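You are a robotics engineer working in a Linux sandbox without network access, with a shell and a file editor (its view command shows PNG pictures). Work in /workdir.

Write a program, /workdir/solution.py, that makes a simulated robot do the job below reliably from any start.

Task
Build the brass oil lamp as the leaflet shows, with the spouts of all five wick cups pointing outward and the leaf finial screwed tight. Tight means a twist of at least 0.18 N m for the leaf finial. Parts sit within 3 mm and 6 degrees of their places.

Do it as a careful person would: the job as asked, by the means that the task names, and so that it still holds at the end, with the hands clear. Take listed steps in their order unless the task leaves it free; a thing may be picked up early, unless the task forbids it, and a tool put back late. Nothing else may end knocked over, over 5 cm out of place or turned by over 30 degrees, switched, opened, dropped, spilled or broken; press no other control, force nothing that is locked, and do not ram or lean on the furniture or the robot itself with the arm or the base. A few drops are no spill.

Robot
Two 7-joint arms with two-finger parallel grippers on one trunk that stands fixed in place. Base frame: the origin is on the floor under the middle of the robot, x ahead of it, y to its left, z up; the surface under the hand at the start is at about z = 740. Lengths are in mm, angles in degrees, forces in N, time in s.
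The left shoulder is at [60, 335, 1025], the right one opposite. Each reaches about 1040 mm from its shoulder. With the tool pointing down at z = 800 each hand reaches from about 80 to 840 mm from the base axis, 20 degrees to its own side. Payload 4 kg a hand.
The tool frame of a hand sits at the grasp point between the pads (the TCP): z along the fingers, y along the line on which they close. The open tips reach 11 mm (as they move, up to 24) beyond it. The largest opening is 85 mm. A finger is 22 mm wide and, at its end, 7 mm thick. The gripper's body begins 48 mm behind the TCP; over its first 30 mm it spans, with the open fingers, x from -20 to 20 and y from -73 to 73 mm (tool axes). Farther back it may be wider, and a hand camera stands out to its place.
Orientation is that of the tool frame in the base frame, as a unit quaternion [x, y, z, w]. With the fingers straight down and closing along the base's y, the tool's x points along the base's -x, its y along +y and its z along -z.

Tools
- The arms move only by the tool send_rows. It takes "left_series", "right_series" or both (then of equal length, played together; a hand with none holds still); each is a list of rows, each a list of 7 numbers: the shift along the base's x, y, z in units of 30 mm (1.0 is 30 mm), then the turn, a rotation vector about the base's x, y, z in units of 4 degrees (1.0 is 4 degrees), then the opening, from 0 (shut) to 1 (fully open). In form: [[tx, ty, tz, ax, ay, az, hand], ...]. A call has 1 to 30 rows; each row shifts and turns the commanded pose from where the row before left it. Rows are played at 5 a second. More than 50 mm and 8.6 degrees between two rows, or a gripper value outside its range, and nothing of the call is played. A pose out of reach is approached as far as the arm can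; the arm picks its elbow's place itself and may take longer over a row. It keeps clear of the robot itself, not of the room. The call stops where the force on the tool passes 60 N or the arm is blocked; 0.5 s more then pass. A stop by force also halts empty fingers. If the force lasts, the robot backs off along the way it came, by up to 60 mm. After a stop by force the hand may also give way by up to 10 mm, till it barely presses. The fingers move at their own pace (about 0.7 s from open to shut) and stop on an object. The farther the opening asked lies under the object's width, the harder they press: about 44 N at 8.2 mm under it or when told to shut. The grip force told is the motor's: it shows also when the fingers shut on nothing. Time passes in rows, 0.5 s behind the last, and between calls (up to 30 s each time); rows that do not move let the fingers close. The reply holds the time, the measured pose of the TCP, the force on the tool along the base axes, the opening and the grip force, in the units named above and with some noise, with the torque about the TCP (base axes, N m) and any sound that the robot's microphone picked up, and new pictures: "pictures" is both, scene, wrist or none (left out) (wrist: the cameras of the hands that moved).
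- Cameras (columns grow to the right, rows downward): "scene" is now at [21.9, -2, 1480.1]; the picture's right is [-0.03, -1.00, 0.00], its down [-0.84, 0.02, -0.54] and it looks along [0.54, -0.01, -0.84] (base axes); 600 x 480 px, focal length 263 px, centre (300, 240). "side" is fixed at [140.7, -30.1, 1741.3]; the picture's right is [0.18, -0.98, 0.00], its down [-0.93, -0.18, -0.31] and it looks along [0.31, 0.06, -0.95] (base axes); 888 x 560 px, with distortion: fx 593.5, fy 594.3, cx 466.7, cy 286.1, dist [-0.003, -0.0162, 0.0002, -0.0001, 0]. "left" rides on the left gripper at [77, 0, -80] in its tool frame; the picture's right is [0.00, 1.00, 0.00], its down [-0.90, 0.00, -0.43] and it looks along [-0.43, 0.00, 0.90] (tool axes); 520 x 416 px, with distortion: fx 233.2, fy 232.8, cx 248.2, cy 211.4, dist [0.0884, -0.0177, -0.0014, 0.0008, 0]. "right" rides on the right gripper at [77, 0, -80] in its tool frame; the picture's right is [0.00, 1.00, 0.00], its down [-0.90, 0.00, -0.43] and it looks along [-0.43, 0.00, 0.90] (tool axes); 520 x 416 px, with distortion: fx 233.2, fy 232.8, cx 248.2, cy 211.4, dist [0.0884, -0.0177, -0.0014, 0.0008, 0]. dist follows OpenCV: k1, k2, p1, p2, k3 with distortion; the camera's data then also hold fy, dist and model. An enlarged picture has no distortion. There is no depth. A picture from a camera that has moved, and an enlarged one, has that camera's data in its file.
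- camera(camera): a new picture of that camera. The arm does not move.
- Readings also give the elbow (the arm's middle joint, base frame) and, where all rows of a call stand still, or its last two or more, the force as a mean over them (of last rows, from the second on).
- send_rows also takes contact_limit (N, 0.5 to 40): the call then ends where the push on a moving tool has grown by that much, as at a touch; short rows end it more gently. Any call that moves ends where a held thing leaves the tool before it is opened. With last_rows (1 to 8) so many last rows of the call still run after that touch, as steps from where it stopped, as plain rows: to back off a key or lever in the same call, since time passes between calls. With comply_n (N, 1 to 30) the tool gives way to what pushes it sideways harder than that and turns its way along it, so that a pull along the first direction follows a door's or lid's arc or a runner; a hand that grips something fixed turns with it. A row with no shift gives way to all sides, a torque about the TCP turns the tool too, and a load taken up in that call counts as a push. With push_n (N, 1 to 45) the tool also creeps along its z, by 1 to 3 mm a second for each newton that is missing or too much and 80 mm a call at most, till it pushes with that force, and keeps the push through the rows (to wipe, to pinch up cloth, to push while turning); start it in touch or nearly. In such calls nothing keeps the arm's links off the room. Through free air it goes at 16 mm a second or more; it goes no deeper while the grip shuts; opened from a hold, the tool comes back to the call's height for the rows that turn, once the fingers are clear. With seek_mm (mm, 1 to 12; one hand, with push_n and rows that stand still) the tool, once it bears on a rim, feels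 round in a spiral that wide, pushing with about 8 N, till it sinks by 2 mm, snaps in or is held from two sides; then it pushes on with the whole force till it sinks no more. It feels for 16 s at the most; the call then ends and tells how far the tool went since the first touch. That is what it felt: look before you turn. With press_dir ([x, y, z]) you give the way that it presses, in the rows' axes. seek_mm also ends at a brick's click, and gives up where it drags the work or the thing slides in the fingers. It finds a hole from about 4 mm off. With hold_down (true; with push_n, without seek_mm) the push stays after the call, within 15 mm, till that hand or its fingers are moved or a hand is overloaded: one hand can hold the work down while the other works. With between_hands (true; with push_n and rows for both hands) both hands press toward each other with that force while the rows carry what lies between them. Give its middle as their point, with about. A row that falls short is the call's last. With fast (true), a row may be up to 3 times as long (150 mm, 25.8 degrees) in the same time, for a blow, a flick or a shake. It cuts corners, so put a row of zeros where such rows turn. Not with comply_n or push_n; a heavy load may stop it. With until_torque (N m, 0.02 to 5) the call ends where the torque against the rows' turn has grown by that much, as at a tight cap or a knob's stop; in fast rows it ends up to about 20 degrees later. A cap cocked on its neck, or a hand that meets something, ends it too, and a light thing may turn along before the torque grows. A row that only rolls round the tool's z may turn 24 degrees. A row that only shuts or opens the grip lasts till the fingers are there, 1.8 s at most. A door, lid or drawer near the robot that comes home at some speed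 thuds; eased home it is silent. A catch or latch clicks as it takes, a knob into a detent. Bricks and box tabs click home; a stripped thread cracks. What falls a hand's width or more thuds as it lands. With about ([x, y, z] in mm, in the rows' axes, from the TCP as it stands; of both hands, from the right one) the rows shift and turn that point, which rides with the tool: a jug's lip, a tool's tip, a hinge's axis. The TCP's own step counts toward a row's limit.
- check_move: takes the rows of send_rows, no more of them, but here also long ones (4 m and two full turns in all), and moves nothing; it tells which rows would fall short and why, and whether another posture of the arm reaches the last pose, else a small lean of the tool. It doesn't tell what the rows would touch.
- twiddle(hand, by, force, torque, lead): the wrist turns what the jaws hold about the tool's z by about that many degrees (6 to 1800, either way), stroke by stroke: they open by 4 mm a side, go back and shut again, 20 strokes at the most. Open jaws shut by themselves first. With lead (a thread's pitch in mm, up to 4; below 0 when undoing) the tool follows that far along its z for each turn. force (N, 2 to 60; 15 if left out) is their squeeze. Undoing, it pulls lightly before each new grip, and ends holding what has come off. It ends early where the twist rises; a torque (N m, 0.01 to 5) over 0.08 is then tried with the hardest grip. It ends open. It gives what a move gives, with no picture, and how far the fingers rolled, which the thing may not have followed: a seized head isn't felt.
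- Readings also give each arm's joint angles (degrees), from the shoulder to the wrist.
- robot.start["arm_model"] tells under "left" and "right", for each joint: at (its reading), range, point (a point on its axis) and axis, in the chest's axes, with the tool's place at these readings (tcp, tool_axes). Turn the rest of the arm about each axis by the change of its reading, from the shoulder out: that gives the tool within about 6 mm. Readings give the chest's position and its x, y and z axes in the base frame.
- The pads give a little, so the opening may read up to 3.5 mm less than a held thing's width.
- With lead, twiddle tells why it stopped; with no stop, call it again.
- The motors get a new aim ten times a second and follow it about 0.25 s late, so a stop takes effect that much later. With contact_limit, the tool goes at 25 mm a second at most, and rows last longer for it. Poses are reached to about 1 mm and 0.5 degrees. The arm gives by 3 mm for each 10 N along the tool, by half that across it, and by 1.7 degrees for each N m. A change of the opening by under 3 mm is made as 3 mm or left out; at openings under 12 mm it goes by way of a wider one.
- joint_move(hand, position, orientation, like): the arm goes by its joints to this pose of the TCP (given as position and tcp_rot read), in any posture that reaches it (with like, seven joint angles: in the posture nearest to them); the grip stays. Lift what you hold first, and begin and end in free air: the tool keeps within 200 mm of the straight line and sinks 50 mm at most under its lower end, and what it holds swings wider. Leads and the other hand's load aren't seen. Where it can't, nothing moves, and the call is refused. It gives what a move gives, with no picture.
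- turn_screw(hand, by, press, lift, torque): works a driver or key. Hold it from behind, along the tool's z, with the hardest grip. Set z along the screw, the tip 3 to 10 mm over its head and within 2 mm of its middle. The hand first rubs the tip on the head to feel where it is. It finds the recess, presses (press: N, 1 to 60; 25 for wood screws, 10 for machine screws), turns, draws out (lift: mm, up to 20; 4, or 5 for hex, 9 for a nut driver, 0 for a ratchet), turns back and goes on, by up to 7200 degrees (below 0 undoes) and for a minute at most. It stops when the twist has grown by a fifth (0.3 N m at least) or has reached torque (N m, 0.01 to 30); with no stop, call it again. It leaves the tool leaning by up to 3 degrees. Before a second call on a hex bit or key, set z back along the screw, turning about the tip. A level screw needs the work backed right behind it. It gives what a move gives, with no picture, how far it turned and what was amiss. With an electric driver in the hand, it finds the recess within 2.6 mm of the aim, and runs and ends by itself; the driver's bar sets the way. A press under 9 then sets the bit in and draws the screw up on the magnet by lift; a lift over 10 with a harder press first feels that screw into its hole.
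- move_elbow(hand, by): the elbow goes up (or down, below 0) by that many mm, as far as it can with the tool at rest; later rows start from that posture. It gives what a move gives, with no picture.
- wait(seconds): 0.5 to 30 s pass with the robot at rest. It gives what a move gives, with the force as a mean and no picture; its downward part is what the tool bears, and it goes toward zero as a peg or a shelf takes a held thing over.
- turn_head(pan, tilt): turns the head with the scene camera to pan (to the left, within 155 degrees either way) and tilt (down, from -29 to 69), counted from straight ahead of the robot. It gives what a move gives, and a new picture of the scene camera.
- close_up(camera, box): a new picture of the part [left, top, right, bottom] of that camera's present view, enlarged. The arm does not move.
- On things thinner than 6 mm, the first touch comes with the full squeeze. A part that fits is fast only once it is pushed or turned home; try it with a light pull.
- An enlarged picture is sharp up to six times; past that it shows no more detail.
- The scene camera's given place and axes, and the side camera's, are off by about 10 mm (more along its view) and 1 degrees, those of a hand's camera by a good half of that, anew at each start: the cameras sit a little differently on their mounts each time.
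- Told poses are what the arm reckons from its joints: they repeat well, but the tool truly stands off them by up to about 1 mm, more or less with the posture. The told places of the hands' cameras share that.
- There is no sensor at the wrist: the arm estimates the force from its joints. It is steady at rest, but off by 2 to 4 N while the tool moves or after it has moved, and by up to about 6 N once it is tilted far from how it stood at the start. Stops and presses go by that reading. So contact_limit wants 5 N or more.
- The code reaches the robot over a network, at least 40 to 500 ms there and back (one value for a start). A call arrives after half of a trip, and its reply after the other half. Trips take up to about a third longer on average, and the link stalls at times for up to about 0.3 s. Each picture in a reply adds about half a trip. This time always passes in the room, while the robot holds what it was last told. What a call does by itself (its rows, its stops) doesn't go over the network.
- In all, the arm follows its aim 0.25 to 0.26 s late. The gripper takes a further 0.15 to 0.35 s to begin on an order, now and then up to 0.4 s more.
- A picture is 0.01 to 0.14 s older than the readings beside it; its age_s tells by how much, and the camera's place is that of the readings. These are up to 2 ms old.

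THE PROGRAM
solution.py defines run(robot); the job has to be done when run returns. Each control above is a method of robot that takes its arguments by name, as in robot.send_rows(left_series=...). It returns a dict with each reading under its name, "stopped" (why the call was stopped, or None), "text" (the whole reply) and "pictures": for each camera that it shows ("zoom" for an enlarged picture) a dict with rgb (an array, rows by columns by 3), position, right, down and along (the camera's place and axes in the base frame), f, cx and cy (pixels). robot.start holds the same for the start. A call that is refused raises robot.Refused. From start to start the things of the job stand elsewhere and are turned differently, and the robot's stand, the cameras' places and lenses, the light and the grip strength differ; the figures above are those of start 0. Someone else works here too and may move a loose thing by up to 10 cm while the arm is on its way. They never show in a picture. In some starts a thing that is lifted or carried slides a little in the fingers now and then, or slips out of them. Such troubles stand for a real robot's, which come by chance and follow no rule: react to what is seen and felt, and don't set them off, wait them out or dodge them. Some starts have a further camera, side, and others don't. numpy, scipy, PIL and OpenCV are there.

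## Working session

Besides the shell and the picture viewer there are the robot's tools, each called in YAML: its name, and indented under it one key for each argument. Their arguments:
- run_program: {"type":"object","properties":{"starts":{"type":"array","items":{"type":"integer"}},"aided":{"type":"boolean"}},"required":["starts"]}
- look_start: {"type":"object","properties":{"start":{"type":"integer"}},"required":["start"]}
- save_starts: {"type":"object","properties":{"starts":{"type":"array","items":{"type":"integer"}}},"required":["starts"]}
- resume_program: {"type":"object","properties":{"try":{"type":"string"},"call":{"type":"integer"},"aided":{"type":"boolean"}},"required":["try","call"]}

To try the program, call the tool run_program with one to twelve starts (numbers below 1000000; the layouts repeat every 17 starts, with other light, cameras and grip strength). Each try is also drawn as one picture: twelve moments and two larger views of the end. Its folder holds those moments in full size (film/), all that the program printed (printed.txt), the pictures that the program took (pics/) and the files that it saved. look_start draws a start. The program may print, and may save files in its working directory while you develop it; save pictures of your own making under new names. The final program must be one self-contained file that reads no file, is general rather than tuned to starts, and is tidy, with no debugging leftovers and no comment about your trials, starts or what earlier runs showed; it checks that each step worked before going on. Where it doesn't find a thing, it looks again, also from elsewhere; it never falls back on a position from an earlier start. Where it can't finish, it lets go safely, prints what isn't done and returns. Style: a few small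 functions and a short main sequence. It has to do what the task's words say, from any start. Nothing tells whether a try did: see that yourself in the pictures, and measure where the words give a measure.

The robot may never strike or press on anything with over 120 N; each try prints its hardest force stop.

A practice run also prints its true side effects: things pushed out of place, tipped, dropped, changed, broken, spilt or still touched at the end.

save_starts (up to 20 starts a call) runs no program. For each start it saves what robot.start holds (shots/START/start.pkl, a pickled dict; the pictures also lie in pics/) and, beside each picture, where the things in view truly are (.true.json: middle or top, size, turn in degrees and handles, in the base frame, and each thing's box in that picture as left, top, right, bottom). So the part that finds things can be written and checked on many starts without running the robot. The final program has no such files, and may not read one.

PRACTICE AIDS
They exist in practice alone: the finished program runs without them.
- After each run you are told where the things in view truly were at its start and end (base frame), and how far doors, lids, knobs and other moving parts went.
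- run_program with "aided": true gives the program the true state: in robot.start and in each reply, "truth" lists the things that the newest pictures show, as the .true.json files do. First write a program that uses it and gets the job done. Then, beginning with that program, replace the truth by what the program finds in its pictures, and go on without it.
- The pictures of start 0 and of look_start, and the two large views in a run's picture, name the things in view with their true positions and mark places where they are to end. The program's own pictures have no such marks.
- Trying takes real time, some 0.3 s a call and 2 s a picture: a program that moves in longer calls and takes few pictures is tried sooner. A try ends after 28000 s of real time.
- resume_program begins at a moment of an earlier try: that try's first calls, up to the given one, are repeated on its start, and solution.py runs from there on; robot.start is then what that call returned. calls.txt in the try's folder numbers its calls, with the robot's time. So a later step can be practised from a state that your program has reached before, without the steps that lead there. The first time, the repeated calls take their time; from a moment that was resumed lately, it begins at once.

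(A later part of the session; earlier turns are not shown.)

```bash
cd /workdir; cat src/g_build.py; cat dev_solution.py; cat dbg.py
```

```text
# ---------------------------------------------------------------- handling the parts

def spins(kind):
    """Small turns about a part's axis, as far as they can be told apart."""
    return [pose(spin=spin) for spin in (range(-15, 16, 3) if kind in UNROUND else [0])]


def look_at(arm, kind, T, margin):
    shape = SHAPE[kind]
    return arm.look(carry(T, shape.middle), max(shape.radius, shape.height / 2) + margin)


def clasp(arm, T, grasp):
    """Goes down to a tool pose and shuts the fingers on what is there."""
    arm.go(shifted(T, 35 * UP), within=0.8)
    if arm.sink(T[2, 3], 4):
        if arm.T[2, 3] > T[2, 3] + 2.5:
            raise Trouble("the fingers met something on their way down")
        arm.play([[0, 0, 1.5, 0, 0, 0]])
    arm.grip(0)
    if abs(arm.width + 1 - grasp.width) > 4:
        width = arm.width
        arm.grip(grasp.opening)
        raise Trouble(f"the fingers shut to {width:.0f} mm on a width of {grasp.width} mm")


def in_hand(arm, kind, G):
    """Measures how a part sits in the fingers: the tool's pose in the part's frame."""
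    if not arm.holds():
        raise Trouble(f"the {KINDS[kind].title} slipped out of the fingers")
    view, best = look_at(arm, kind, arm.T @ inv(G), 12), Part(kind, None, 0.0)
    for tilts, reach, slack in (([0], 3, 0.01), ([0], 3, 3), (range(-45, 46, 5), 15, 3)):
        poses = [arm.T @ pose(tilt=tilt) @ inv(G) @ spin for tilt in tilts for spin in spins(kind)]
        seen = search(view, kind, poses, reach, (2, 2, 2, slack, slack, 3), view.camera[:3, 2])
        best = seen if seen.score > best.score + 0.05 else best
    if best.score < 0.38:
        raise Trouble(f"the {KINDS[kind].title} does not sit in the fingers as it should")
    return inv(best.T) @ arm.T


def sight(arm, name, T):
    """Measures where the rod's tip or a peg stands, which must be close to where it is thought to."""
    view, thought = arm.look(carry(T, SHAPE[name].middle), 30), Part(name, T)
    fits = [refine(view, name, shifted(T, [x, y, 0]), (3, 3, 0.5, 0.3, 0.3, 0.01))
            for x, y in product((-4, -2, 0, 2, 4), repeat=2)]
    seen = max(fits, key=lambda fit: fit.score - thought.deviation(fit.T)[0] / 50)
    if seen.score < 0.48:
        raise Trouble("the lamp is not where it was")
    return seen.middle


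def line_up(arm, entry):
    """Goes across to over a tool pose, and down to just above it."""
    arm.go(shifted(entry, UP * (arm.T - entry)[2, 3]))
    arm.go(shifted(entry, 6 * UP), 15, within=0.7)


def thread_on(arm, entry, seat):
    """Lowers the held part over the rod or a peg, from one tool pose to another; says if it got there."""
    line_up(arm, entry)
    if not (arm.sink(max(entry[2, 3] - 6, seat[2, 3] + 3), 1.2) or arm.sink(seat[2, 3] + 5, 5, 12)):
        arm.sink(seat[2, 3] - 2.5, 1.0, 8)
    return abs(arm.T[2, 3] - seat[2, 3]) < 3


def set_down(arm, T):
    """Lowers the held part to the table at a tool pose; says if it got there."""
    arm.go(shifted(T, 25 * UP), within=1.5)
    if not arm.sink(T[2, 3] + 4, 4):
        arm.sink(T[2, 3] - 1.5, 1.0, 8)
    return arm.T[2, 3] < T[2, 3] + 6


def put_back(arm, T):
    """Lowers what the hand holds to the tool pose at which it was taken, or else until it rests where it is."""
    with suppress(Trouble):
        arm.travel(shifted(T, HOVER * UP))
    arm.sink(T[2, 3] - 1.5, 2, 8)


def release(arm, opening):
    arm.grip(opening)
    arm.line(shifted(arm.T, HOVER * UP), 15)


def tighten(arm):
    """Turns the held finial on slowly, farther while it bears too small a twist, and lets go; says if it is tight."""
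    for degrees in (8, 14, 20):
        arm.grip(0)
        arm.roll(degrees, 1.1)
        held = arm.rest()
        arm.grip(44)
        twist = held - arm.rest()
        if not TIGHT / 2 < twist <= TIGHT:
            break
    return twist > TIGHT


def screw_on(arm, entry, seat):
    """Sets the held finial on the rod and turns it by half turns until it is tight; says if it got onto the rod."""
    line_up(arm, entry)
    arm.sink(entry[2, 3] - 9, 1.0, 6)
    if arm.T[2, 3] > entry[2, 3] - 2 or not arm.holds():
        return False
    start = bearing(arm.T[:3, 0])
    while arm.width > 0.6 and arm.T[2, 3] > seat[2, 3] - 4:
        if not arm.roll(wrap(bearing(arm.T[:3, 0]) - start + 90) + 90, until_torque=TIGHT + 0.05):
            arm.grip(44)
            arm.roll(-180)
            arm.play([[0, 0, -PITCH / 2, 0, 0, 0]])
        elif tighten(arm):
            return True
        arm.grip(0)
    arm.grip(44)
    raise Stuck("the finial does not get tight")


class Builder(Planner):
    """Carries the moves out and deals with what goes wrong."""

    def locate(self, arm, part):
        """Measures a loose part again from where the hand stands; says whether it lies as was thought."""
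        view, floor = look_at(arm, part.kind, part.T, 25), self.floor(part.middle)
        seen = search(view, part.kind, [part.T @ spin for spin in spins(part.kind)], 12, (3, 3, 2, 4, 4, 4))
        other = recognise(view, part.middle, floor)
        if evidence(view, other) > 1.15 * evidence(view, seen):
            seen = other
        if lean(seen.T) < 6 and abs(seen.T[2, 3] - floor) < 4:
            upright = pose([*seen.middle[:2], floor], bearing(seen.T[:3, 0]))
            stood = search(view, seen.kind, [upright], 3, (2, 2, 1, 0.01, 0.01, 2))
            seen = stood if stood.score > 0.9 * seen.score else seen
        shift, tilt, spin = part.deviation(seen.T)
        as_thought = seen.kind == part.kind and shift < 6 and tilt < 8 and (abs(spin) < 10 or not seen.spin_matters)
        if seen.score < (0.36 if as_thought else 0.45):
            raise Trouble(f"the {KINDS[part.kind].title} is no longer where it was")
        part.T = seen.T @ pose(spin=-spin) if as_thought and not seen.spin_matters else levelled(seen).T
        part.kind, part.score = seen.kind, seen.score
        return as_thought

    def seat_seen(self, arm, kind, seat):
        """A seat's pose, put right by the sight of its peg or the rod's tip."""
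        if kind == "cup":
            peg = sight(arm, "seat", shifted(seat, -5 * UP))
            return pose([*peg[:2], seat[2, 3]], bearing(peg - self.foot.middle))
        return shifted(seat, (sight(arm, "tip", self.foot.T) - seat[:3, 3]) * [1, 1, 0])

    def deliver(self, move):
        """Takes the held part to its target, or to another if it has slid in the fingers; gives the move as made."""
        arm, part = move.arm, move.part
        for _ in range(4):
            G, target = move.grasp.G, move.target
            over = sighting_pose(part.kind, target, G) if move.goal == SEAT else shifted(target @ G, HOVER * UP)
            arm.travel(over, self.carrying_height(move, over))
            G = in_hand(arm, part.kind, G)
            shift, tilt, spin = Part(part.kind, inv(move.grasp.G)).deviation(inv(G))
            if shift > 5 or tilt > 8:
                options = [(part, goal, 18 * goal) for goal in range(move.goal, LYING + 1)]
                move = self.choose(options, held=(arm, replace(move.grasp, G=G)))
                if move is None:
                    break
                continue
            target = target @ pose(spin=spin)
            if move.goal != SEAT:
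                arrived = set_down(arm, target @ G)
            else:
                target = self.seat_seen(arm, part.kind, target)
                put_on = screw_on if part.kind == "finial" else thread_on
                arrived = put_on(arm, at_entry(part.kind, target) @ G, target @ G)
            if arrived:
                return replace(move, target=target @ pose(spin=Part(part.kind, target).deviation(arm.T @ inv(G))[2]))
            arm.line(shifted(arm.T, UP * (over - arm.T)[2, 3]), 6)
        raise Trouble(f"the {KINDS[part.kind].title} did not get to its place")

    def askew(self, cup):
        """By how much a cup's spout misses the way out from the lamp's middle."""
        return abs(wrap(bearing(cup.T[:3, 0]) - bearing(cup.T[:3, 3] - self.foot.middle)))

    def inspect(self, arm, part):
        """Looks at a part that was felt to be seated; if it is seen to sit wrongly it counts as loose again."""
        view = look_at(arm, part.kind, part.T, 20)
        seen = search(view, part.kind, [part.T @ spin for spin in spins(part.kind)], 8, (2, 2, 1, 2, 2, 3))
        shift, tilt, spin = part.deviation(seen.T)
        part.fitted = seen.score < 0.55 or (shift < 4 and tilt < 7 and (part.kind != "cup" or self.askew(seen) < 3.2))
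        part.T = part.T @ pose(spin=spin * (seen.score > 0.45)) if part.fitted else seen.T
        if part.kind == "finial" and not part.fitted:
            raise Stuck("the finial is tight but not on its seat")

    def carry_out(self, move):
        arm, part, grasp = self.take(move.arm), move.part, move.grasp
        arm.grip(grasp.opening)
        arm.travel(shifted(part.T @ grasp.G, HOVER * UP))
        if not self.locate(arm, part):
            return
        clasp(arm, part.T @ grasp.G, grasp)
        picked = arm.T
        try:
            arm.line(shifted(arm.T, HOVER * UP), 15)
            move = self.deliver(replace(move, grasp=replace(grasp, G=inv(part.T) @ picked)))
        except Trouble:
            if arm.holds():
                put_back(arm, picked)
            release(arm, grasp.opening)
            raise
        release(arm, grasp.opening)
        part.T, part.laid = move.target, move.goal == LYING
        (self.inspect if move.goal == SEAT else self.locate)(arm, part)

    def check_seat(self, arm, kind):
        """Looks whether a part has fallen down the rod; gives it if it rests there short of being fitted."""
        seat = Part(kind, self.seats(kind)[0])
        poses = [seat.T @ pose(lift * UP, spin) for lift in (0, 7) for spin in KINDS[kind].rests[0]]
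        seen = search(look_at(arm, kind, seat.T, 25), kind, poses, 2, (1, 1, 2, 1, 1, 3))
        shift, _, spin = seat.deviation(seen.T)
        if seen.score > 0.5 and shift < 3 and kind != "finial":
            self.parts.append(Part(kind, seat.T @ pose(spin=spin), seen.score, fitted=True))
        elif seen.score > 0.5:
            yield seen

    def check_cups(self):
        """Looks from above how the bracket is turned and which pegs bear a cup; gives the cups that sit askew."""
        bracket, = self.fitted("bracket")
        arm = next(self.viewers(bracket.middle, (76, 64, 52), 320))
        if not self.fitted("saucer"):
            poses = [bracket.T @ pose(spin=spin) for spin in range(-36, 36, 4)]
            seen = search(arm.look(bracket.middle, 100), "bracket", poses, 5, (2, 2, 0.5, 0.1, 0.1, 3))
            bracket.T = bracket.T @ pose(spin=bracket.deviation(seen.T)[2] * (seen.score > 0.3))
        self.parts = [part for part in self.parts if part not in self.fitted("cup")]
        for T in self.seats("cup"):
            view = look_at(arm, "cup", T, 20)
            cup = search(view, "cup", [T @ pose(spin=spin) for spin in range(0, 360, 6)], 8, (2, 2, 1, 2, 2, 3))
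            peg = search(view, "seat", [shifted(T, -5 * UP)], 6, (2, 2, 0.5, 0.3, 0.3, 0.01))
            if cup.score > 0.6 and self.askew(cup) > 4.5:
                yield cup
            elif evidence(view, cup) > evidence(view, peg):
                self.parts.append(Part("cup", T, cup.score, fitted=True))

    def take_stock(self):
        """Looks over the lamp and the table again."""
        arm, kind = self.find_lamp(), self.lacking()[0]
        on_lamp = [] if kind == "cup" else list(self.check_seat(arm, kind))
        self.survey(on_lamp + (list(self.check_cups()) if self.fitted("bracket") else []))

    def attempt(self, move):
        """Carries a move out; where it goes wrong, takes stock."""
        try:
            self.carry_out(move)
        except Trouble as trouble:
            print(f"Looking again, as {trouble}.")
            self.failed.append(move.part.T @ move.grasp.G)
            self.take_stock()

    def get_bearings(self):
        for arm in self.arms:
            arm.park()
        for tries_left in (2, 1, 0):
            try:
                self.overview()
                for arm in self.arms:
                    self.calibrate(arm)
                return self.survey()
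            except Trouble:
                if not tries_left:
                    raise
                for arm in self.arms:
                    arm.park()

    def slide_lamp(self, move):
        """Takes the lamp by its rod and moves it just over the felt."""
        arm, G = self.take(move.arm), move.grasp.G
        arm.grip(move.grasp.opening)
        arm.travel(shifted(self.foot.T @ G, HOVER * UP))
        with suppress(Trouble):
            sight(arm, "tip", self.foot.T)
            clasp(arm, self.foot.T @ G, move.grasp)
            if not (arm.line(shifted(arm.T, 12 * UP), 4) or arm.line(shifted(move.target @ G, 7 * UP), 8)):
                arm.line(move.target @ G, 2)
            self.shift_lamp(arm.T @ inv(G))
        release(arm, move.grasp.opening)

    def make_room(self, wanted=()):
        """Moves the lamp if it stands badly for the work or in the way of wanted parts."""
        for _ in range(4):
            spot = self.foot_spot(wanted)
            move = apart(spot, self.foot.middle) > 1 and self.plan(self.foot, UPRIGHT, targets=[(0, pose(spot))])
            if not move:
                return
            self.slide_lamp(move)
            self.find_lamp()

    def lay_out(self):
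        for _ in range(16):
            move = self.tidying_move()
            if move is None:
                return
            self.attempt(move)

    def lacking(self):
        return [kind for kind in ORDER if len(self.fitted(kind)) < KINDS[kind].count]

    def assemble(self):
        """Puts on the lamp, in the leaflet's order, the parts that it lacks."""
        most, setbacks = 0, 0
        while self.lacking():
            kind = self.lacking()[0]
            move = self.next_move(kind)
            if move:
                self.attempt(move)
            count = sum(part.fitted for part in self.parts)
            most, setbacks = (count, 0) if count > most else (most, setbacks + (1 if move else 4))
            if setbacks > 14:
                raise Trouble(f"no {KINDS[kind].title} could be {'fitted' if move else 'found and reached'}")
            if not move or setbacks % 4 == 3:
                self.make_room(self.loose(kind))
                self.take_stock()

    def withdraw(self):
        """Sets down whatever a hand still holds, and takes both hands away."""
        for arm in self.arms:
            if arm.holds():
                arm.sink(TABLE + 25, 2, 8)
                release(arm, min(arm.width + 16, 85))
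            with suppress(Trouble):
                arm.park()


def run(robot):
    builder = Builder(robot)
    try:
        builder.get_bearings()
        builder.make_room()
        builder.lay_out()
        builder.assemble()
        print("The lamp is built.")
    except Exception as error:
        print(f"Stopped, as {error}. Not fitted:", ", ".join(KINDS[kind].title for kind in builder.lacking()))
    builder.withdraw()
import sys; sys.path.insert(0,"/workdir")
from dbg import *
def run(robot): main(robot,tail=300)
"""dev only: wraps lamp.py with prints and picture logs"""
import sys,time,pickle,traceback,os
import numpy as np, lamp, harness
from lamp import *
np.set_printoptions(precision=1,suppress=True,linewidth=160)
def tl(T): return np.degrees(np.arctan2(-T[2,0],-T[2,2]))
class Spy:
    def __init__(s,robot):
        s.robot=harness.Proxy(robot); s.log=[]; s.t0=time.time(); s.undo=[]
        s.robot.t=robot.start.get('t',0)
        if 'left' not in robot.start.get('pictures',{}):
            s.robot.start=dict(robot.start,pictures={c:s.robot.camera(camera=c)['pictures'][c] for c in('left','right')})
    def wrap(s,owner,name,after):
        f=getattr(owner,name)
        def g(*a,**k):
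            r=f(*a,**k)
            try: after(r,*a,**k)
            except Exception: print('spy',name,traceback.format_exc()[-200:])
            return r
        setattr(owner,name,g); s.undo.append((owner,name,f))
    def true(s,kind,p):
        c=[(np.linalg.norm(c-p),c,t) for k,c,t in harness.things(s.robot.last.get('truth') or []) if k==kind]
        if not c: return ''
        _,c,t=min(c,key=lambda x:x[0]); return f"err{p-c} t{t['tilt']} y{t['yaw']}"
    def install(s):
        R=s.robot
        F=lambda arm:np.array(R.last.get(arm.side+'_ft_force',0))
        def look(v,arm,point,radius): s.log.append(dict(side=arm.side,point=np.array(point),radius=radius,pic=R.last['pictures']['zoom'],mount=arm.mount.copy(),T=arm.T.copy(),width=arm.width,n=len(R.calls),truth=R.last.get('truth'),fits=[]))
        s.wrap(Arm,'look',look)
        s.wrap(lamp,'refine',lambda p,*a:s.log[-1]['fits'].append((p.kind,p.T,p.score)))
        best=lambda:max(f[2] for f in s.log[-1]['fits'])
        s.wrap(Builder,'calibrate',lambda r,b,a:print('cal',a.side,R.t,a.mount[:3,3],b.foot.T[:2,3]))
        s.wrap(Builder,'survey',lambda r,b,*a:print('survey',R.t,' '.join(f'{p.kind[:3]}/{lean(p.T):.0f}:{p.score:.2f}' for p in b.loose()),b.missing()))
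        def nm(m,b,*a):
            if m: print(f"#{len(R.calls)} t{R.t:.0f} {m.part.kind}/{lean(m.part.T):.0f} {m.arm.side[0]}{'SUL'[m.goal]}({tl(m.part.T@m.grasp.G):.0f},{tl(m.target@m.grasp.G):.0f}) c{m.cost:.0f} w{m.grasp.width}g{m.grasp.cost:.0f}")
            s.save(b)
        s.wrap(Builder,'next_move',nm); s.wrap(Builder,'tidying_move',nm)
        s.wrap(Builder,'find_lamp',lambda r,b:print(f" lamp[{len(s.log)-1}] {best():.2f}",b.foot.T[:2,3],s.true('foot',b.foot.middle)))
        s.wrap(Builder,'locate',lambda r,b,arm,p:print(f" loc[{len(s.log)-1}]",r,p.kind,f"{p.score:.2f} l{lean(p.T):.1f}",s.true(p.kind,p.middle)))
        def ins(r,b,arm,p):
            f=max(s.log[-1]['fits'],key=lambda f:f[2]); print(f" insp[{len(s.log)-1}]",p.fitted,f"{f[2]:.2f} d{offset(p.T,f[1])[:3]} l{lean(f[1]):.1f}",f"yaw{wrap(bearing(p.T[:3,0])-bearing(p.T[:3,3]-b.foot.middle)):.1f}"*(p.kind=='cup'))
        s.wrap(Builder,'inspect',ins)
        def ih(G,arm,kind,G0):
            T=arm.T@inv(G); d=offset(inv(G0),inv(G)); print(f" hand[{len(s.log)-1}] w{arm.width} {best():.2f} d{d} l{lean(T):.1f}",s.true(kind,carry(T,SHAPE[kind].middle)))
        s.wrap(lamp,'in_hand',ih)
        s.wrap(lamp,'sight',lambda p,arm,name,T0:print(f" {name}[{len(s.log)-1}] {best():.2f} d{p-carry(T0,SHAPE[name].middle)}"))
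        def sink(r,arm,h,step,*a):
            if r and (step>1 or arm.T[2,3]-h>4): print(f"  stop z-aim {arm.T[2,3]-h:.1f} step{step} F{F(arm)} {r[:40]}")
        s.wrap(Arm,'sink',sink)
        s.wrap(lamp,'thread_on',lambda r,arm,e,seat:print(f" seated {r} {arm.T[2,3]-seat[2,3]:.1f} F{F(arm)}"))
        s.wrap(Arm,'roll',lambda r,arm,deg,*a,**k:(r or abs(deg)<10) and print(f"  roll {deg:.0f} z{arm.T[2,3]:.1f} tw{arm.twist} j7 {arm.joints[6]:.0f} {(r or '')[:45]}"))
        s.wrap(lamp,'screw_on',lambda r,arm,e,seat:print(f" screwed {r} {arm.T[2,3]-seat[2,3]:.1f} j{arm.joints}"))
        s.wrap(Arm,'rest',lambda r,arm:arm.T[2,3]>960 and arm.T[2,3]<1000 and print(f"   rest {r} w{arm.width}"))
        s.wrap(lamp,'tighten',lambda r,arm:print(f"  tighten {r}"))
        s.wrap(Builder,'take_stock',lambda r,b:print(' stock',b.lacking()[:1],len(b.fitted('cup')),'cups'))
        s.wrap(Builder,'make_room',lambda r,b,*a:print(' room',b.foot.T[:2,3]))
        s.wrap(Builder,'askew',lambda r,b,c:print(f"  askew {r:.1f} {c.score:.2f}"))
        s.wrap(lamp,'set_down',lambda r,arm,T:print(f" down {r} {arm.T[2,3]-T[2,3]:.1f} F{F(arm)}"))
    def save(s,b):
        st=dict(board=b.board,leaflet=b.leaflet,foot=b.foot.T,failed=b.failed,parts=[(p.kind,p.T,p.score,p.fitted) for p in b.parts],arms=[(a.mount,a.wall,a.aim) for a in b.arms])
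        pickle.dump(st,open(f'state{len(s.robot.calls)}.pkl','wb'))
    def restore(s,b,path):
        st=pickle.load(open(path,'rb')); b.board,b.leaflet,b.foot=st['board'],st['leaflet'],Part('foot',st['foot'],1,True); b.parts=[Part(*p) for p in st['parts']]
        for a,v in zip(b.arms,st['arms']): a.mount,a.wall,a.aim=v
    def done(s):
        for o,n,f in s.undo: setattr(o,n,f)
        pickle.dump(dict(log=s.log,truth=s.robot.truth),open('log.pkl','wb'))
        with open('calls_full.txt','w') as f:
            for i,(n,k,r) in enumerate(s.robot.calls):
                if n!='close_up': f.write(f"--- {i+1} {n} { {a:(len(v),np.sum(v,0).round(2).tolist()) if 'series' in a else v for a,v in k.items()} }\n{r and r['text']}\n")
        print('end t',s.robot.t,'real',round(time.time()-s.t0))

def main(robot,state=None,tidy=True,body=None,tail=2500):
    import io,contextlib
    spy=Spy(robot); spy.install(); out=open('full.txt','w',buffering=1)
    with contextlib.redirect_stdout(out):
        try:
            if state is None: lamp.run(spy.robot)
            else:
                b=Builder(spy.robot); spy.restore(b,'/workdir/runs/'+state)
                if body: body(b,spy)
                else:
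                    if tidy: b.lay_out()
                    b.assemble()
        except BaseException: print(traceback.format_exc()[-500:])
        finally: spy.done()
    out.close(); print(open('full.txt').read()[-tail:])
```

```bash
cd /workdir; cat runs/025_start75/printed.txt; ls runs/025_start75; wc -l runs/025_start75/calls.txt; head -c 1500 runs/025_start75/calls.txt; ls runs/025_start75/pics | wc -l; ls runs/025_start75/pics | head -20; nproc; free -g
```

```text
Looking again, as the fingers met something on their way down.
Looking again, as the wick cup is no longer where it was.
Looking again, as the wick cup is no longer where it was.
Stopped, as no wick cup could be found and reached. Not fitted: wick cup, short baluster, drip saucer, fluted bead, leaf finial
calls.txt
film
film.png
pics
printed.txt
solution.py
1044 runs/025_start75/calls.txt
1 7.6 s joint_move
2 15.6 s joint_move
3 17.1 s turn_head
4 17.6 s close_up
5 22.5 s joint_move
6 22.8 s close_up
7 28.3 s joint_move
8 28.6 s close_up
9 32.9 s joint_move
10 33.2 s close_up
11 38.1 s joint_move
12 44.0 s joint_move
13 44.3 s close_up
14 56.1 s joint_move
15 56.5 s close_up
16 60.9 s joint_move
17 61.2 s close_up
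18 69.1 s joint_move
19 75.5 s joint_move
20 75.8 s close_up
21 76.4 s close_up
22 78.7 s close_up
23 81.2 s close_up
24 83.7 s close_up
25 86.4 s close_up
26 89.0 s close_up
27 91.6 s close_up
28 96.3 s joint_move
29 96.7 s close_up
30 97.2 s close_up
31 99.8 s close_up
32 102.5 s close_up
33 104.8 s close_up
34 106.7 s close_up
35 109.2 s close_up
36 111.5 s close_up
37 116.2 s joint_move
38 116.6 s close_up
39 117.1 s close_up
40 119.6 s close_up
41 122.0 s close_up
42 124.2 s close_up
43 126.8 s close_up
44 129.2 s close_up
45 131.7 s close_up
46 137.9 s joint_move
47 142.6 s joint_move
48 143.0 s close_up
49 143.5 s close_up
50 145.8 s close_up
51 148.2 s close_up
52 150.6 s close_up
53 152.9 s close_up
54 155.2 s close_up
55 157.1 s close_up
56 159.3 s close_up
57 161.5 s close_up
58 163.7 s close_up
59 168.5 s send_rows
60 172.8 s joint_move
61 175.1 s send_rows
62 175.4 s close_up
63 179.0 s send_rows
64 181.6 s send_rows
65 183.6 s send_rows
66 185.4 s send_rows
67 188.6 s joint_move
68 190.3 s send_rows
69 190.6 s close_up
70 192.3 s send_rows
71 194.3 s send_rows
72 196.4 s send_rows
73 198.2 s send_rows
74 200.1 s send_rows
75 200.4 s clo1358
000_left.json
000_left.png
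000_right.json
000_right.png
000_scene.json
000_scene.png
000_side.json
000_side.png
005_scene.json
005_scene.png
006_zoom.json
006_zoom.png
009_zoom.json
009_zoom.png
012_zoom.json
012_zoom.png
014_zoom.json
014_zoom.png
019_zoom.json
019_zoom.png
2
               total        used        free      shared  buff/cache   available
Mem:               3           0           3           0           0           3
Swap:              0           0           0
```

```bash
cd /workdir; cat runs/025_start71/printed.txt; cat t8.py; cat off.py | head -80; cat sm.sh
```

```text
Stopped, as no leaf finial could be found and reached. Not fitted: leaf finial
from load import *
import time
def V(e):
    v=view(e); v.fingers=e['T'],hand_boxes(max(e['width']-3,4.5),e['width'])[:6]; return v
for d,ii in (('024_start62',(42,71)),('024_start67',(41,)),('024_start61',(42,38)),('024_start66',(39,40))):
    L=load('runs/'+d)['log']
    for i in ii:
        e=L[i]; v=V(e); f=max((f for f in e['fits'] if f[0]=='cup'),key=lambda f:f[2]); t=time.time()
        ps=[refine(v,'cup',f[1]@pose(spin=s),(2,2,2,3,3,5)) for s in range(0,360,20)]
        sl=[v.slide(SHAPE['cup'],f[1]@pose(spin=s),3)[0] for s in range(0,360,20)]
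        print(d[-2:],i,f'{f[2]:.2f} {time.time()-t:.1f}s\n  ev',' '.join(f'{100*evidence(v,p):.0f}' for p in ps),'\n  sl',' '.join(f'{100*s:.0f}' for s in sl))
"""offline planner test on the true layouts"""
import os; os.environ['OMP_NUM_THREADS']=os.environ['OPENBLAS_NUM_THREADS']='1'
from load import *
import json,sys,time
class R: pass
def bench(n,cls=None):
    r=R(); r.start=pickle.load(open(f'shots/{n}/start.pkl','rb')); b=(cls or Planner)(r); th={}
    for m in (n,):
        for f in sorted(glob.glob(f'shots/{m}/pics/*.true.json')):
            for t in json.load(open(f))['things']: th[(t['name'],tuple(t['centre']))]=t
    T=harness.things(th.values())
    for k,c,t in T:
        if k=='board': b.board=pose([*c[:2],750],t['yaw']+90); b.arms[0].wall=c[1]+420
    b.leaflet=pose([230,0,-10])
    for k,c,t in T:
        if k=='leaflet': b.leaflet=inv(b.board)@pose([*c[:2],740],t['yaw']+90)@pose([-96,0,0])
        elif k=='foot': b.foot=Part('foot',pose([*c[:2],750]),1,True)
        elif k!='board':
            P=truth_pose(k,c,t)
            if k=='cup' and t['tilt']>40:
                P=pose(c,np.random.uniform(0,360),65,np.random.uniform(45,315))@pose(-SHAPE[k].middle)
            if k=='bracket': P=pose([*c[:2],750],t['yaw']+90)
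            if k=='cup' and t['tilt']==0: P[2,3]-=1
            if t['tilt']>10: cl=carry(P,SHAPE[k].cloud); P=shifted(P,-UP*(cl[:,2]-b.floor(cl,-3)).min())
            b.parts.append(levelled(Part(k,P,1)))
    for a in b.arms: a.joints=PARKED.copy()
    return b
def tilt(T): return np.degrees(np.arctan2(T[2,0]*-1,-T[2,2]))
def show(m): return f"{m.part.kind[:3]}{lean(m.part.T):.0f}:{m.arm.side[0]}{'SUL'[m.goal]}({tilt(m.part.T@m.grasp.G):.0f},{tilt(m.target@m.grasp.G):.0f})c{m.cost:.0f}"+(f"w{m.grasp.width}g{m.grasp.cost:.0f}+{m.target[2,3]-750:.0f}" if lean(m.part.T)>10 else "")
def height(b,m):
    a=m.arm; T=shifted(m.part.T@m.grasp.G,HOVER*UP); a.T=T; t=time.time()
    over=sighting_pose(m.part.kind,m.target,m.grasp.G) if m.goal==SEAT else shifted(m.target@m.grasp.G,HOVER*UP)
    h=b.carrying_height(m,over); return f"{m.part.kind[:3]}{'SUL'[m.goal]}+{h-T[2,3]:.0f}({time.time()-t:.1f})"
def sim(n):
    np.random.seed(n); b=bench(n); t0=time.time(); s=b.foot_spot(()); out=[f'L{n} foot {(s-b.foot.T[:3,3])[:2]}']
    if apart(s,b.foot.middle)>1:
        m=b.plan(b.foot,UPRIGHT,targets=[(0,pose(s))]); out.append(show(m) if m else 'NOFOOT'); b.foot.T=pose(s)
    for _ in range(12):
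        m=b.tidying_move()
        if not m: break
        out.append(height(b,m) if os.environ.get('H') else show(m)); m.part.T=m.target
        m.part.laid=m.goal==LYING
        if m.part.kind=='finial' and m.goal==LYING: m.part.T=min((T for T in resting_poses('finial',m.part.middle,FELT) if lean(T)>100),key=lambda T:norm(T[:3,2]-m.target[:3,2]))
        m.part.T=levelled(m.part).T
        for a in b.arms: a.joints=PARKED+(a is m.arm)*50
    out.append('|')
    for kind in list(KINDS)[1:]:
        for i in range(KINDS[kind].count):
            for _ in range(4):
                m=b.next_move(kind)
                if m is None: out.append('NONE '+kind); break
                out+=[height(b,m)] if os.environ.get('H') else [show(m)]*bool(m.goal or m.cost>17); m.part.T=m.target
                for a in b.arms: a.joints=PARKED+(a is m.arm)*50
                if m.goal==SEAT: m.part.fitted=True; break
            else: out.append('LOOP')
    return ' '.join(out)+f' {time.time()-t0:.0f}s'
if __name__=='__main__':
    import multiprocessing as mp
    t0=time.time(); print({k:len(grasps(k)) for k in KINDS},time.time()-t0)
    for o in mp.Pool(2).imap(sim,[int(a) for a in sys.argv[1:]] or range(17)): print(o,flush=True)
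#!/bin/bash
# summary of anomalies of runs: sm.sh 024
for d in runs/$1*; do echo "== $d"; grep "^#" $d/full.txt | awk '{printf "%s %s %s| ", $3,$4,$5}'; echo; grep -v "^#\|roll\|^cal\|^survey\|stop z-aim [45]\.\|^end" $d/full.txt | awk '/False|stop|Looking|Stopped|Error|stays|screwed/ {print; next} /^ (hand|loc|insp|tip|seat|lamp)\[/ {for(i=1;i<=NF;i++) if($i ~ /^0\.[0-9][0-9]$/){ if($i<0.53) print; break}}' | cut -c1-120; done
```

```bash
cd /workdir; cp dev_solution.py solution.py
```

```text
(no output)
```

run_program:
  starts: [71,75,76,77,78,79]
  aided: true

```text
start 71: the program ran to its end; ended at 1011 s after 507 calls; force stops 0; side effects: none; picture: runs/026_start71/film.png
truly, at the start (base frame, mm): oil lamp foot middle [596.0, 99.0, 847.0], turned 151.0 degrees; tall baluster middle [385.0, 153.0, 775.0], turned -153.0 degrees; five-armed bracket middle [535.0, 454.0, 760.0], turned -28.0 degrees; short baluster middle [519.0, 249.0, 770.0], turned -69.0 degrees; copper drip saucer middle [553.0, -49.0, 763.0], turned 179.0 degrees; fluted bead middle [643.0, 220.0, 758.0], turned 132.0 degrees; spouted wick cup middle [514.0, -228.0, 765.0], turned -1.0 degrees; spouted wick cup middle [655.0, -120.0, 765.0], turned 86.0 degrees; spouted wick cup middle [630.0, -212.0, 765.0], turned 29.0 degrees; spouted wick cup middle [364.0, 44.0, 765.0], turned -45.0 degrees; spouted wick cup middle [355.0, 430.0, 765.0], turned 163.0 degrees; leaf finial middle [354.0, -165.0, 751.0], turned 175.0 degrees; red felt board middle [508.0, 124.0, 745.0], turned -89.0 degrees
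truly, at the end (base frame, mm): oil lamp foot middle [596.0, 98.0, 847.0], turned 151.0 degrees; tall baluster middle [596.0, 99.0, 805.0], turned -157.0 degrees; five-armed bracket middle [590.0, 100.0, 840.0], turned -100.0 degrees; short baluster middle [597.0, 99.0, 870.0], turned -68.0 degrees; copper drip saucer middle [596.0, 99.0, 903.0], turned 119.0 degrees; fluted bead middle [597.0, 99.0, 924.0], turned 132.0 degrees; spouted wick cup middle [530.0, 111.0, 850.0], turned -98.0 degrees; spouted wick cup middle [565.0, 40.0, 850.0], turned -29.0 degrees; spouted wick cup middle [643.0, 50.0, 850.0], turned 45.0 degrees; spouted wick cup middle [587.0, 165.0, 850.0], turned -171.0 degrees; spouted wick cup middle [657.0, 127.0, 850.0], turned 116.0 degrees; leaf finial middle [419.0, -7.0, 778.0], turned -155.0 degrees
.7  1.8  1.3] t101 y-146.0
 hand[201] w24.1 0.65 d[ 1.4 -0.   0.5 -5.1  1.7  2.7] l1.9 err[ 1.6 -0.9  3. ] t1 y-156.0
 down True -0.8 F[2.2 0.1 2.1]
 loc[202] True finial 0.59 l0.0 err[0.2 0.2 0.2] t0 y-155.0
Stopped, as no leaf finial could be fitted. Not fitted: leaf finial
end t 1011.3 real 1243

start 75: the program ran to its end; ended at 1166 s after 483 calls; force stops 0; side effects: none; picture: runs/026_start75/film.png
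truly, at the start (base frame, mm): oil lamp foot middle [528.0, 106.0, 847.0], turned -118.0 degrees; tall baluster middle [695.0, -18.0, 756.0], turned -108.0 degrees; five-armed bracket middle [604.0, 423.0, 760.0], turned 180.0 degrees; short baluster middle [368.0, 100.0, 770.0], turned 88.0 degrees; copper drip saucer middle [639.0, -116.0, 762.0], turned 40.0 degrees; fluted bead middle [371.0, 456.0, 752.0], turned -166.0 degrees; spouted wick cup middle [656.0, 228.0, 765.0], turned -131.0 degrees; spouted wick cup middle [415.0, -118.0, 765.0], turned -28.0 degrees; spouted wick cup middle [386.0, -234.0, 765.0], turned 27.0 degrees; spouted wick cup middle [508.0, -199.0, 765.0], turned 61.0 degrees; spouted wick cup middle [372.0, 269.0, 765.0], turned 26.0 degrees; leaf finial middle [346.0, -154.0, 758.0], turned 174.0 degrees; red felt board middle [504.0, 125.0, 745.0], turned -95.0 degrees
truly, at the end (base frame, mm): oil lamp foot middle [529.0, 105.0, 847.0], turned -118.0 degrees; tall baluster middle [529.0, 106.0, 805.0], turned 171.0 degrees; five-armed bracket middle [527.0, 100.0, 840.0], turned -18.0 degrees; short baluster middle [529.0, 105.0, 870.0], turned 99.0 degrees; copper drip saucer middle [529.0, 105.0, 903.0], turned 43.0 degrees; fluted bead middle [529.0, 106.0, 924.0], turned -66.0 degrees; spouted wick cup middle [462.0, 106.0, 850.0], turned -91.0 degrees; spouted wick cup middle [508.0, 169.0, 850.0], turned -162.0 degrees; spouted wick cup middle [583.0, 145.0, 850.0], turned 126.0 degrees; spouted wick cup middle [508.0, 42.0, 850.0], turned -20.0 degrees; spouted wick cup middle [583.0, 67.0, 850.0], turned 55.0 degrees; leaf finial middle [529.0, 105.0, 960.0], turned 97.0 degrees
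.18 j7 -129 stopped in row 3 (left hand): the torque grew
  roll 8 z982.9 tw0.29 j7 -122 
   rest 0.19 w5.2
   rest -0.11 w44.0
  tighten True
 screwed True -0.4 j[  24.6   31.3   -1.5   75.9    0.7   72.7 -121.9]
 insp[96] True 0.77 d[ 0.3 -1.1 -0.5] l0.5 
The lamp is built.
end t 1165.7 real 1591

start 76: the program ran to its end; ended at 1402 s after 598 calls; force stops 0; side effects: none; picture: runs/026_start76/film.png
truly, at the start (base frame, mm): oil lamp foot middle [699.0, 18.0, 847.0], turned -161.0 degrees; tall baluster middle [706.0, 194.0, 775.0], turned -74.0 degrees; five-armed bracket middle [617.0, 393.0, 760.0], turned 73.0 degrees; short baluster middle [559.0, 245.0, 770.0], turned 165.0 degrees; copper drip saucer middle [434.0, -103.0, 763.0], turned 102.0 degrees; fluted bead middle [405.0, 288.0, 758.0], turned -165.0 degrees; spouted wick cup middle [513.0, -31.0, 765.0], turned -86.0 degrees; spouted wick cup middle [380.0, 137.0, 753.0], turned -62.0 degrees; spouted wick cup middle [524.0, -238.0, 765.0], turned 107.0 degrees; spouted wick cup middle [584.0, -99.0, 765.0], turned -23.0 degrees; spouted wick cup middle [474.0, 336.0, 765.0], turned 70.0 degrees; leaf finial middle [700.0, -191.0, 759.0], turned 3.0 degrees; red felt board middle [564.0, 98.0, 745.0], turned -86.0 degrees
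truly, at the end (base frame, mm): oil lamp foot middle [588.0, 78.0, 847.0], turned -162.0 degrees; tall baluster middle [589.0, 79.0, 805.0], turned -76.0 degrees; five-armed bracket middle [590.0, 73.0, 840.0], turned 18.0 degrees; short baluster middle [589.0, 79.0, 870.0], turned -153.0 degrees; copper drip saucer middle [589.0, 78.0, 903.0], turned -64.0 degrees; fluted bead middle [588.0, 79.0, 924.0], turned 36.0 degrees; spouted wick cup middle [534.0, 39.0, 850.0], turned -53.0 degrees; spouted wick cup middle [610.0, 15.0, 850.0], turned 18.0 degrees; spouted wick cup middle [534.0, 117.0, 850.0], turned -129.0 degrees; spouted wick cup middle [609.0, 142.0, 850.0], turned 164.0 degrees; spouted wick cup middle [656.0, 78.0, 850.0], turned 90.0 degrees; leaf finial middle [588.0, 78.0, 960.0], turned -93.0 degrees
nd): the torque grew
  roll 8 z981.4 tw0.31 j7 -127 
   rest 0.21 w5.1
   rest -0.02 w44.1
   rest 0.28 w5.1
   rest -0.1 w44.1
  tighten True
 screwed True 1.0 j[  24.    40.9   -3.7   58.8    3.    80.3 -113.3]
 insp[139] True 0.73 d[ 0.   0.  -0.5] l1.0 
The lamp is built.
end t 1401.5 real 1868

start 77: the program ran to its end; ended at 1289 s after 619 calls; force stops 0; side effects: none; picture: runs/026_start77/film.png
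truly, at the start (base frame, mm): oil lamp foot middle [273.0, 217.0, 847.0], turned 6.0 degrees; tall baluster middle [600.0, 113.0, 756.0], turned -92.0 degrees; five-armed bracket middle [452.0, 365.0, 760.0], turned 4.0 degrees; short baluster middle [581.0, 178.0, 753.0], turned 88.0 degrees; copper drip saucer middle [448.0, -84.0, 763.0], turned -17.0 degrees; fluted bead middle [465.0, 142.0, 758.0], turned -45.0 degrees; spouted wick cup middle [336.0, -243.0, 765.0], turned -90.0 degrees; spouted wick cup middle [357.0, -126.0, 765.0], turned 4.0 degrees; spouted wick cup middle [497.0, -197.0, 765.0], turned 34.0 degrees; spouted wick cup middle [263.0, -246.0, 765.0], turned 93.0 degrees; spouted wick cup middle [289.0, 371.0, 765.0], turned 59.0 degrees; leaf finial middle [356.0, -316.0, 758.0], turned 73.0 degrees; leaflet middle [740.0, 148.0, 873.0], turned -89.0 degrees; red felt board middle [396.0, 40.0, 745.0], turned -92.0 degrees
truly, at the end (base frame, mm): oil lamp foot middle [343.0, 128.0, 847.0], turned 8.0 degrees; tall baluster middle [343.0, 128.0, 805.0], turned -38.0 degrees; five-armed bracket middle [348.0, 129.0, 840.0], turned 98.0 degrees; short baluster middle [343.0, 128.0, 870.0], turned 23.0 degrees; copper drip saucer middle [343.0, 129.0, 903.0], turned -77.0 degrees; fluted bead middle [342.0, 128.0, 924.0], turned -54.0 degrees; spouted wick cup middle [409.0, 137.0, 850.0], turned 95.0 degrees; spouted wick cup middle [294.0, 82.0, 850.0], turned -47.0 degrees; spouted wick cup middle [371.0, 68.0, 850.0], turned 25.0 degrees; spouted wick cup middle [284.0, 160.0, 850.0], turned -118.0 degrees; spouted wick cup middle [354.0, 195.0, 850.0], turned 171.0 degrees; leaf finial middle [343.0, 128.0, 960.0], turned 94.0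 degrees
.11 j7 -135 stopped in row 4 (left hand): the torque grew
  roll 8 z982.3 tw0.55 j7 -129 
   rest 0.46 w5.3
   rest 0.03 w44.0
  tighten True
 screwed True -0.2 j[  33.2    9.4   -2.2  108.7    0.1   61.6 -127.8]
 insp[113] True 0.73 d[-0.8 -0.  -0. ] l0.6 
The lamp is built.
end t 1288.7 real 1726

start 78: the program ran to its end; ended at 1516 s after 649 calls; force stops 0; side effects: none; picture: runs/026_start78/film.png
truly, at the start (base frame, mm): oil lamp foot middle [532.0, 116.0, 847.0], turned -107.0 degrees; tall baluster middle [652.0, 87.0, 775.0], turned 57.0 degrees; five-armed bracket middle [611.0, 374.0, 760.0], turned 178.0 degrees; short baluster middle [384.0, 556.0, 753.0], turned 10.0 degrees; copper drip saucer middle [590.0, -28.0, 763.0], turned -90.0 degrees; fluted bead middle [519.0, 509.0, 758.0], turned 64.0 degrees; spouted wick cup middle [684.0, -98.0, 755.0], turned 143.0 degrees; spouted wick cup middle [338.0, 268.0, 753.0], turned -120.0 degrees; spouted wick cup middle [370.0, -102.0, 765.0], turned 166.0 degrees; spouted wick cup middle [617.0, -258.0, 755.0], turned 99.0 degrees; spouted wick cup middle [372.0, 97.0, 765.0], turned -75.0 degrees; leaf finial middle [509.0, -244.0, 753.0], turned -176.0 degrees; red felt board middle [516.0, 133.0, 745.0], turned -90.0 degrees
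truly, at the end (base frame, mm): oil lamp foot middle [530.0, 117.0, 847.0], turned -108.0 degrees; tall baluster middle [531.0, 117.0, 805.0], turned 81.0 degrees; five-armed bracket middle [535.0, 119.0, 840.0], turned 113.0 degrees; short baluster middle [530.0, 117.0, 870.0], turned -177.0 degrees; copper drip saucer middle [531.0, 116.0, 903.0], turned 104.0 degrees; fluted bead middle [531.0, 116.0, 924.0], turned 112.0 degrees; spouted wick cup middle [592.0, 143.0, 850.0], turned 113.0 degrees; spouted wick cup middle [523.0, 183.0, 850.0], turned -175.0 degrees; spouted wick cup middle [496.0, 59.0, 850.0], turned -30.0 degrees; spouted wick cup middle [465.0, 131.0, 850.0], turned -102.0 degrees; spouted wick cup middle [574.0, 66.0, 850.0], turned 42.0 degrees; leaf finial middle [530.0, 117.0, 960.0], turned 91.0 degrees
-0.03 j7 -120 stopped in row 4 (left hand): the torque grew
  roll 8 z981.9 tw0.76 j7 -114 
   rest 0.61 w5.3
   rest 0.2 w44.1
  tighten True
 screwed True 0.6 j[  24.7   30.8    0.9   76.8   -0.5   72.4 -113.3]
 insp[172] True 0.78 d[-1.1  1.3  0.2] l0.6 
The lamp is built.
end t 1515.8 real 1967

start 79: the program ran to its end; ended at 2056 s after 941 calls; force stops 0; side effects: none; picture: runs/026_start79/film.png
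truly, at the start (base frame, mm): oil lamp foot middle [286.0, 179.0, 847.0], turned 22.0 degrees; tall baluster middle [608.0, 67.0, 756.0], turned -84.0 degrees; five-armed bracket middle [539.0, 484.0, 760.0], turned 106.0 degrees; short baluster middle [461.0, 350.0, 770.0], turned -49.0 degrees; copper drip saucer middle [459.0, 182.0, 763.0], turned 23.0 degrees; fluted bead middle [349.0, 446.0, 758.0], turned -75.0 degrees; spouted wick cup middle [514.0, -27.0, 765.0], turned 95.0 degrees; spouted wick cup middle [564.0, -171.0, 760.0], turned -105.0 degrees; spouted wick cup middle [223.0, 52.0, 757.0], turned 156.0 degrees; spouted wick cup middle [436.0, 18.0, 765.0], turned -115.0 degrees; spouted wick cup middle [271.0, 308.0, 765.0], turned -80.0 degrees; leaf finial middle [364.0, -104.0, 759.0], turned 33.0 degrees; red felt board middle [407.0, 169.0, 745.0], turned -91.0 degrees; leaflet middle [777.0, 137.0, 873.0], turned -101.0 degrees
truly, at the end (base frame, mm): oil lamp foot middle [334.0, 101.0, 847.0], turned 14.0 degrees; tall baluster middle [335.0, 101.0, 805.0], turned 158.0 degrees; five-armed bracket middle [331.0, 106.0, 840.0], turned -144.0 degrees; short baluster middle [335.0, 101.0, 870.0], turned -49.0 degrees; copper drip saucer middle [334.0, 101.0, 903.0], turned 22.0 degrees; fluted bead middle [334.0, 102.0, 924.0], turned -99.0 degrees; spouted wick cup middle [334.0, 34.0, 850.0], turned -1.0 degrees; spouted wick cup middle [374.0, 155.0, 850.0], turned 143.0 degrees; spouted wick cup middle [398.0, 80.0, 850.0], turned 70.0 degrees; spouted wick cup middle [270.0, 80.0, 850.0], turned -72.0 degrees; spouted wick cup middle [295.0, 156.0, 850.0], turned -145.0 degrees; leaf finial middle [334.0, 101.0, 960.0], turned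 21.0 degrees
83.0 tw-0.29 j7 148 stopped in row 2 (right hand): the torque gre
  roll 8 z983.0 tw0.49 j7 142 
   rest 0.33 w5.1
   rest -0.01 w44.1
  tighten True
 screwed True 1.0 j[ 54.9  30.5  -3.3  77.2   0.9  72.5 141.3]
 insp[285] True 0.63 d[ 0.8 -0.7  0.1] l1.0 
The lamp is built.
end t 2055.7 real 2510
```

```bash
cd /workdir; cat runs/026_start71/full.txt | tail -75 | cut -c1-170
```

```text
 seated True -1.3 F[ 2.1 -0.1  2.8]
  askew 2.0 0.73
 insp[60] True 0.73 d[-0.3 -0.3  0.7] l0.4 yaw1.6
#196 t425 cup/4 rS(-8,-12) c3 w42g0
 loc[61] True cup 0.81 l0.0 err[0.5 6.4 0.2] t0 y-1.0
 hand[62] w41.5 0.84 d[-0.5  0.2 -0.1 -0.  -0.   0. ] l0.1 err[ 5.1 -1.2 -0.3] t0 y-99.0
 seat[63] 0.64 d[ 0.6  0.4 -0.3]
 seated True -0.2 F[ 0.2 -0.5  2.2]
  askew 1.7 0.81
 insp[64] True 0.81 d[0.6 1.  1. ] l0.9 yaw0.7
#216 t471 cup/0 lS(-0,-0) c6 w42g0
 loc[65] True cup 0.82 l0.0 err[-1.8 -5.   0.2] t0 y163.0
 hand[66] w41.5 0.83 d[-0.8  0.2  0.8 -2.1  0.4  0.1] l2.1 err[-5.  -2.3 -0.9] t2 y117.0
 seat[67] 0.76 d[ 0.6 -1.  -0.3]
 seated True -1.0 F[ 1.1 -2.   5.5]
  askew 0.7 0.79
 insp[68] True 0.79 d[-0.3 -0.8  0.7] l0.7 yaw0.2
#241 t513 short/1 lS(32,33) c6 w27g0
 loc[69] True short 0.75 l0.0 err[-0.2  0.2  0.3] t0 y-69.0
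 hand[70] w24.9 0.76 d[ 0.  -0.3 -0.4  0.1 -0.   0.1] l0.2 err[-1.   0.5  0.1] t0 y-68.0
 tip[71] 0.78 d[-0.5  0.2  0.2]
 seated True 0.3 F[-1.2 -0.5  7.4]
 insp[72] True 0.75 d[ 0.3 -0.4  0.3] l0.2 
#264 t551 saucer/0 lS(0,-0) c1 w24g0
 loc[73] True saucer 0.86 l0.0 err[-1.5 -0.3  0.2] t0 y179.0
 hand[74] w23.2 0.80 d[ 0.6  0.  -0.1  0.   0.   0.1] l0.1 err[-1.3  0.1 -0.1] t0 y119.0
 tip[75] 0.78 d[-1.  -0.5  0.2]
 seated True 0.3 F[ 1.1 -1.3  3.5]
 insp[76] True 0.79 d[0.5 0.3 0.6] l0.1 
#286 t594 bead/0 lS(-0,-0) c10 w27g1
 loc[77] True bead 0.79 l0.0 err[-0.4  0.5  0.4] t0 y132.0
 hand[78] w26.7 0.88 d[ 0.1 -0.7 -0.2 -0.  -0.   0. ] l0.0 err[-0.6 -0.2  0.3] t1 y132.0
 tip[79] 0.75 d[-0.4 -0.4 -0.1]
 seated True 0.5 F[-1.1 -1.7  5.2]
 insp[80] True 0.79 d[ 0.5  0.1 -0.2] l0.6 
 room [596.2  99.2]
 lamp[82] 0.48 [594.8  99.1] err[-1.2  1.1  0. ] t0 y151.0
  askew 0.8 0.62
  askew 0.3 0.79
  askew 1.3 0.73
survey 683.2 fin/98:0.45 []
 stock ['finial'] 5 cups
#346 t683 finial/98 rU(30,-68) c21 w26g5
Looking again, as the leaf finial is no longer where it was.
 lamp[113] 0.43 [596.2  98.6] err[0.2 0.6 0. ] t0 y151.0
  askew 0.1 0.80
  askew 0.4 0.87
survey 770.1 fin/99:0.44 []
 stock ['finial'] 5 cups
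 room [596.2  98.6]
 lamp[142] 0.43 [595.9  98.5] err[-0.1  0.5  0. ] t0 y151.0
  askew 1.1 0.64
  askew 0.5 0.78
  askew 0.3 0.70
survey 841.2 fin/100:0.45 []
 stock ['finial'] 5 cups
 room [595.9  98.5]
 lamp[170] 0.42 [595.6  98.6] err[-0.4  0.6  0. ] t0 y151.0
  askew 1.2 0.60
  askew 0.3 0.79
  askew 0.7 0.70
survey 908.9 fin/99:0.46 []
 stock ['finial'] 5 cups
#461 t909 finial/99 lL(-10,-12) c34 w26g8
 loc[197] True finial 0.76 l95.5 err[-0.1  0.9 -0.8] t96 y176.0
 hand[198] w24.4 0.76 d[ 0.3  0.1 -0.9 29.7  0.3  0.4] l102.3 err[-0.9 -0.   0.2] t102 y-146.0
 down True -0.2 F[-0.4 -1.2  0.3]
 loc[199] True finial 0.75 l101.0 err[-0.9 -0.3 -0.1] t101 y-146.0
#481 t957 finial/101 rU(33,-68) c19 w26g2
 loc[200] True finial 0.66 l98.9 err[-0.7  1.8  1.3] t101 y-146.0
 hand[201] w24.1 0.65 d[ 1.4 -0.   0.5 -5.1  1.7  2.7] l1.9 err[ 1.6 -0.9  3. ] t1 y-156.0
 down True -0.8 F[2.2 0.1 2.1]
 loc[202] True finial 0.59 l0.0 err[0.2 0.2 0.2] t0 y-155.0
Stopped, as no leaf finial could be fitted. Not fitted: leaf finial
end t 1011.3 real 1243
```

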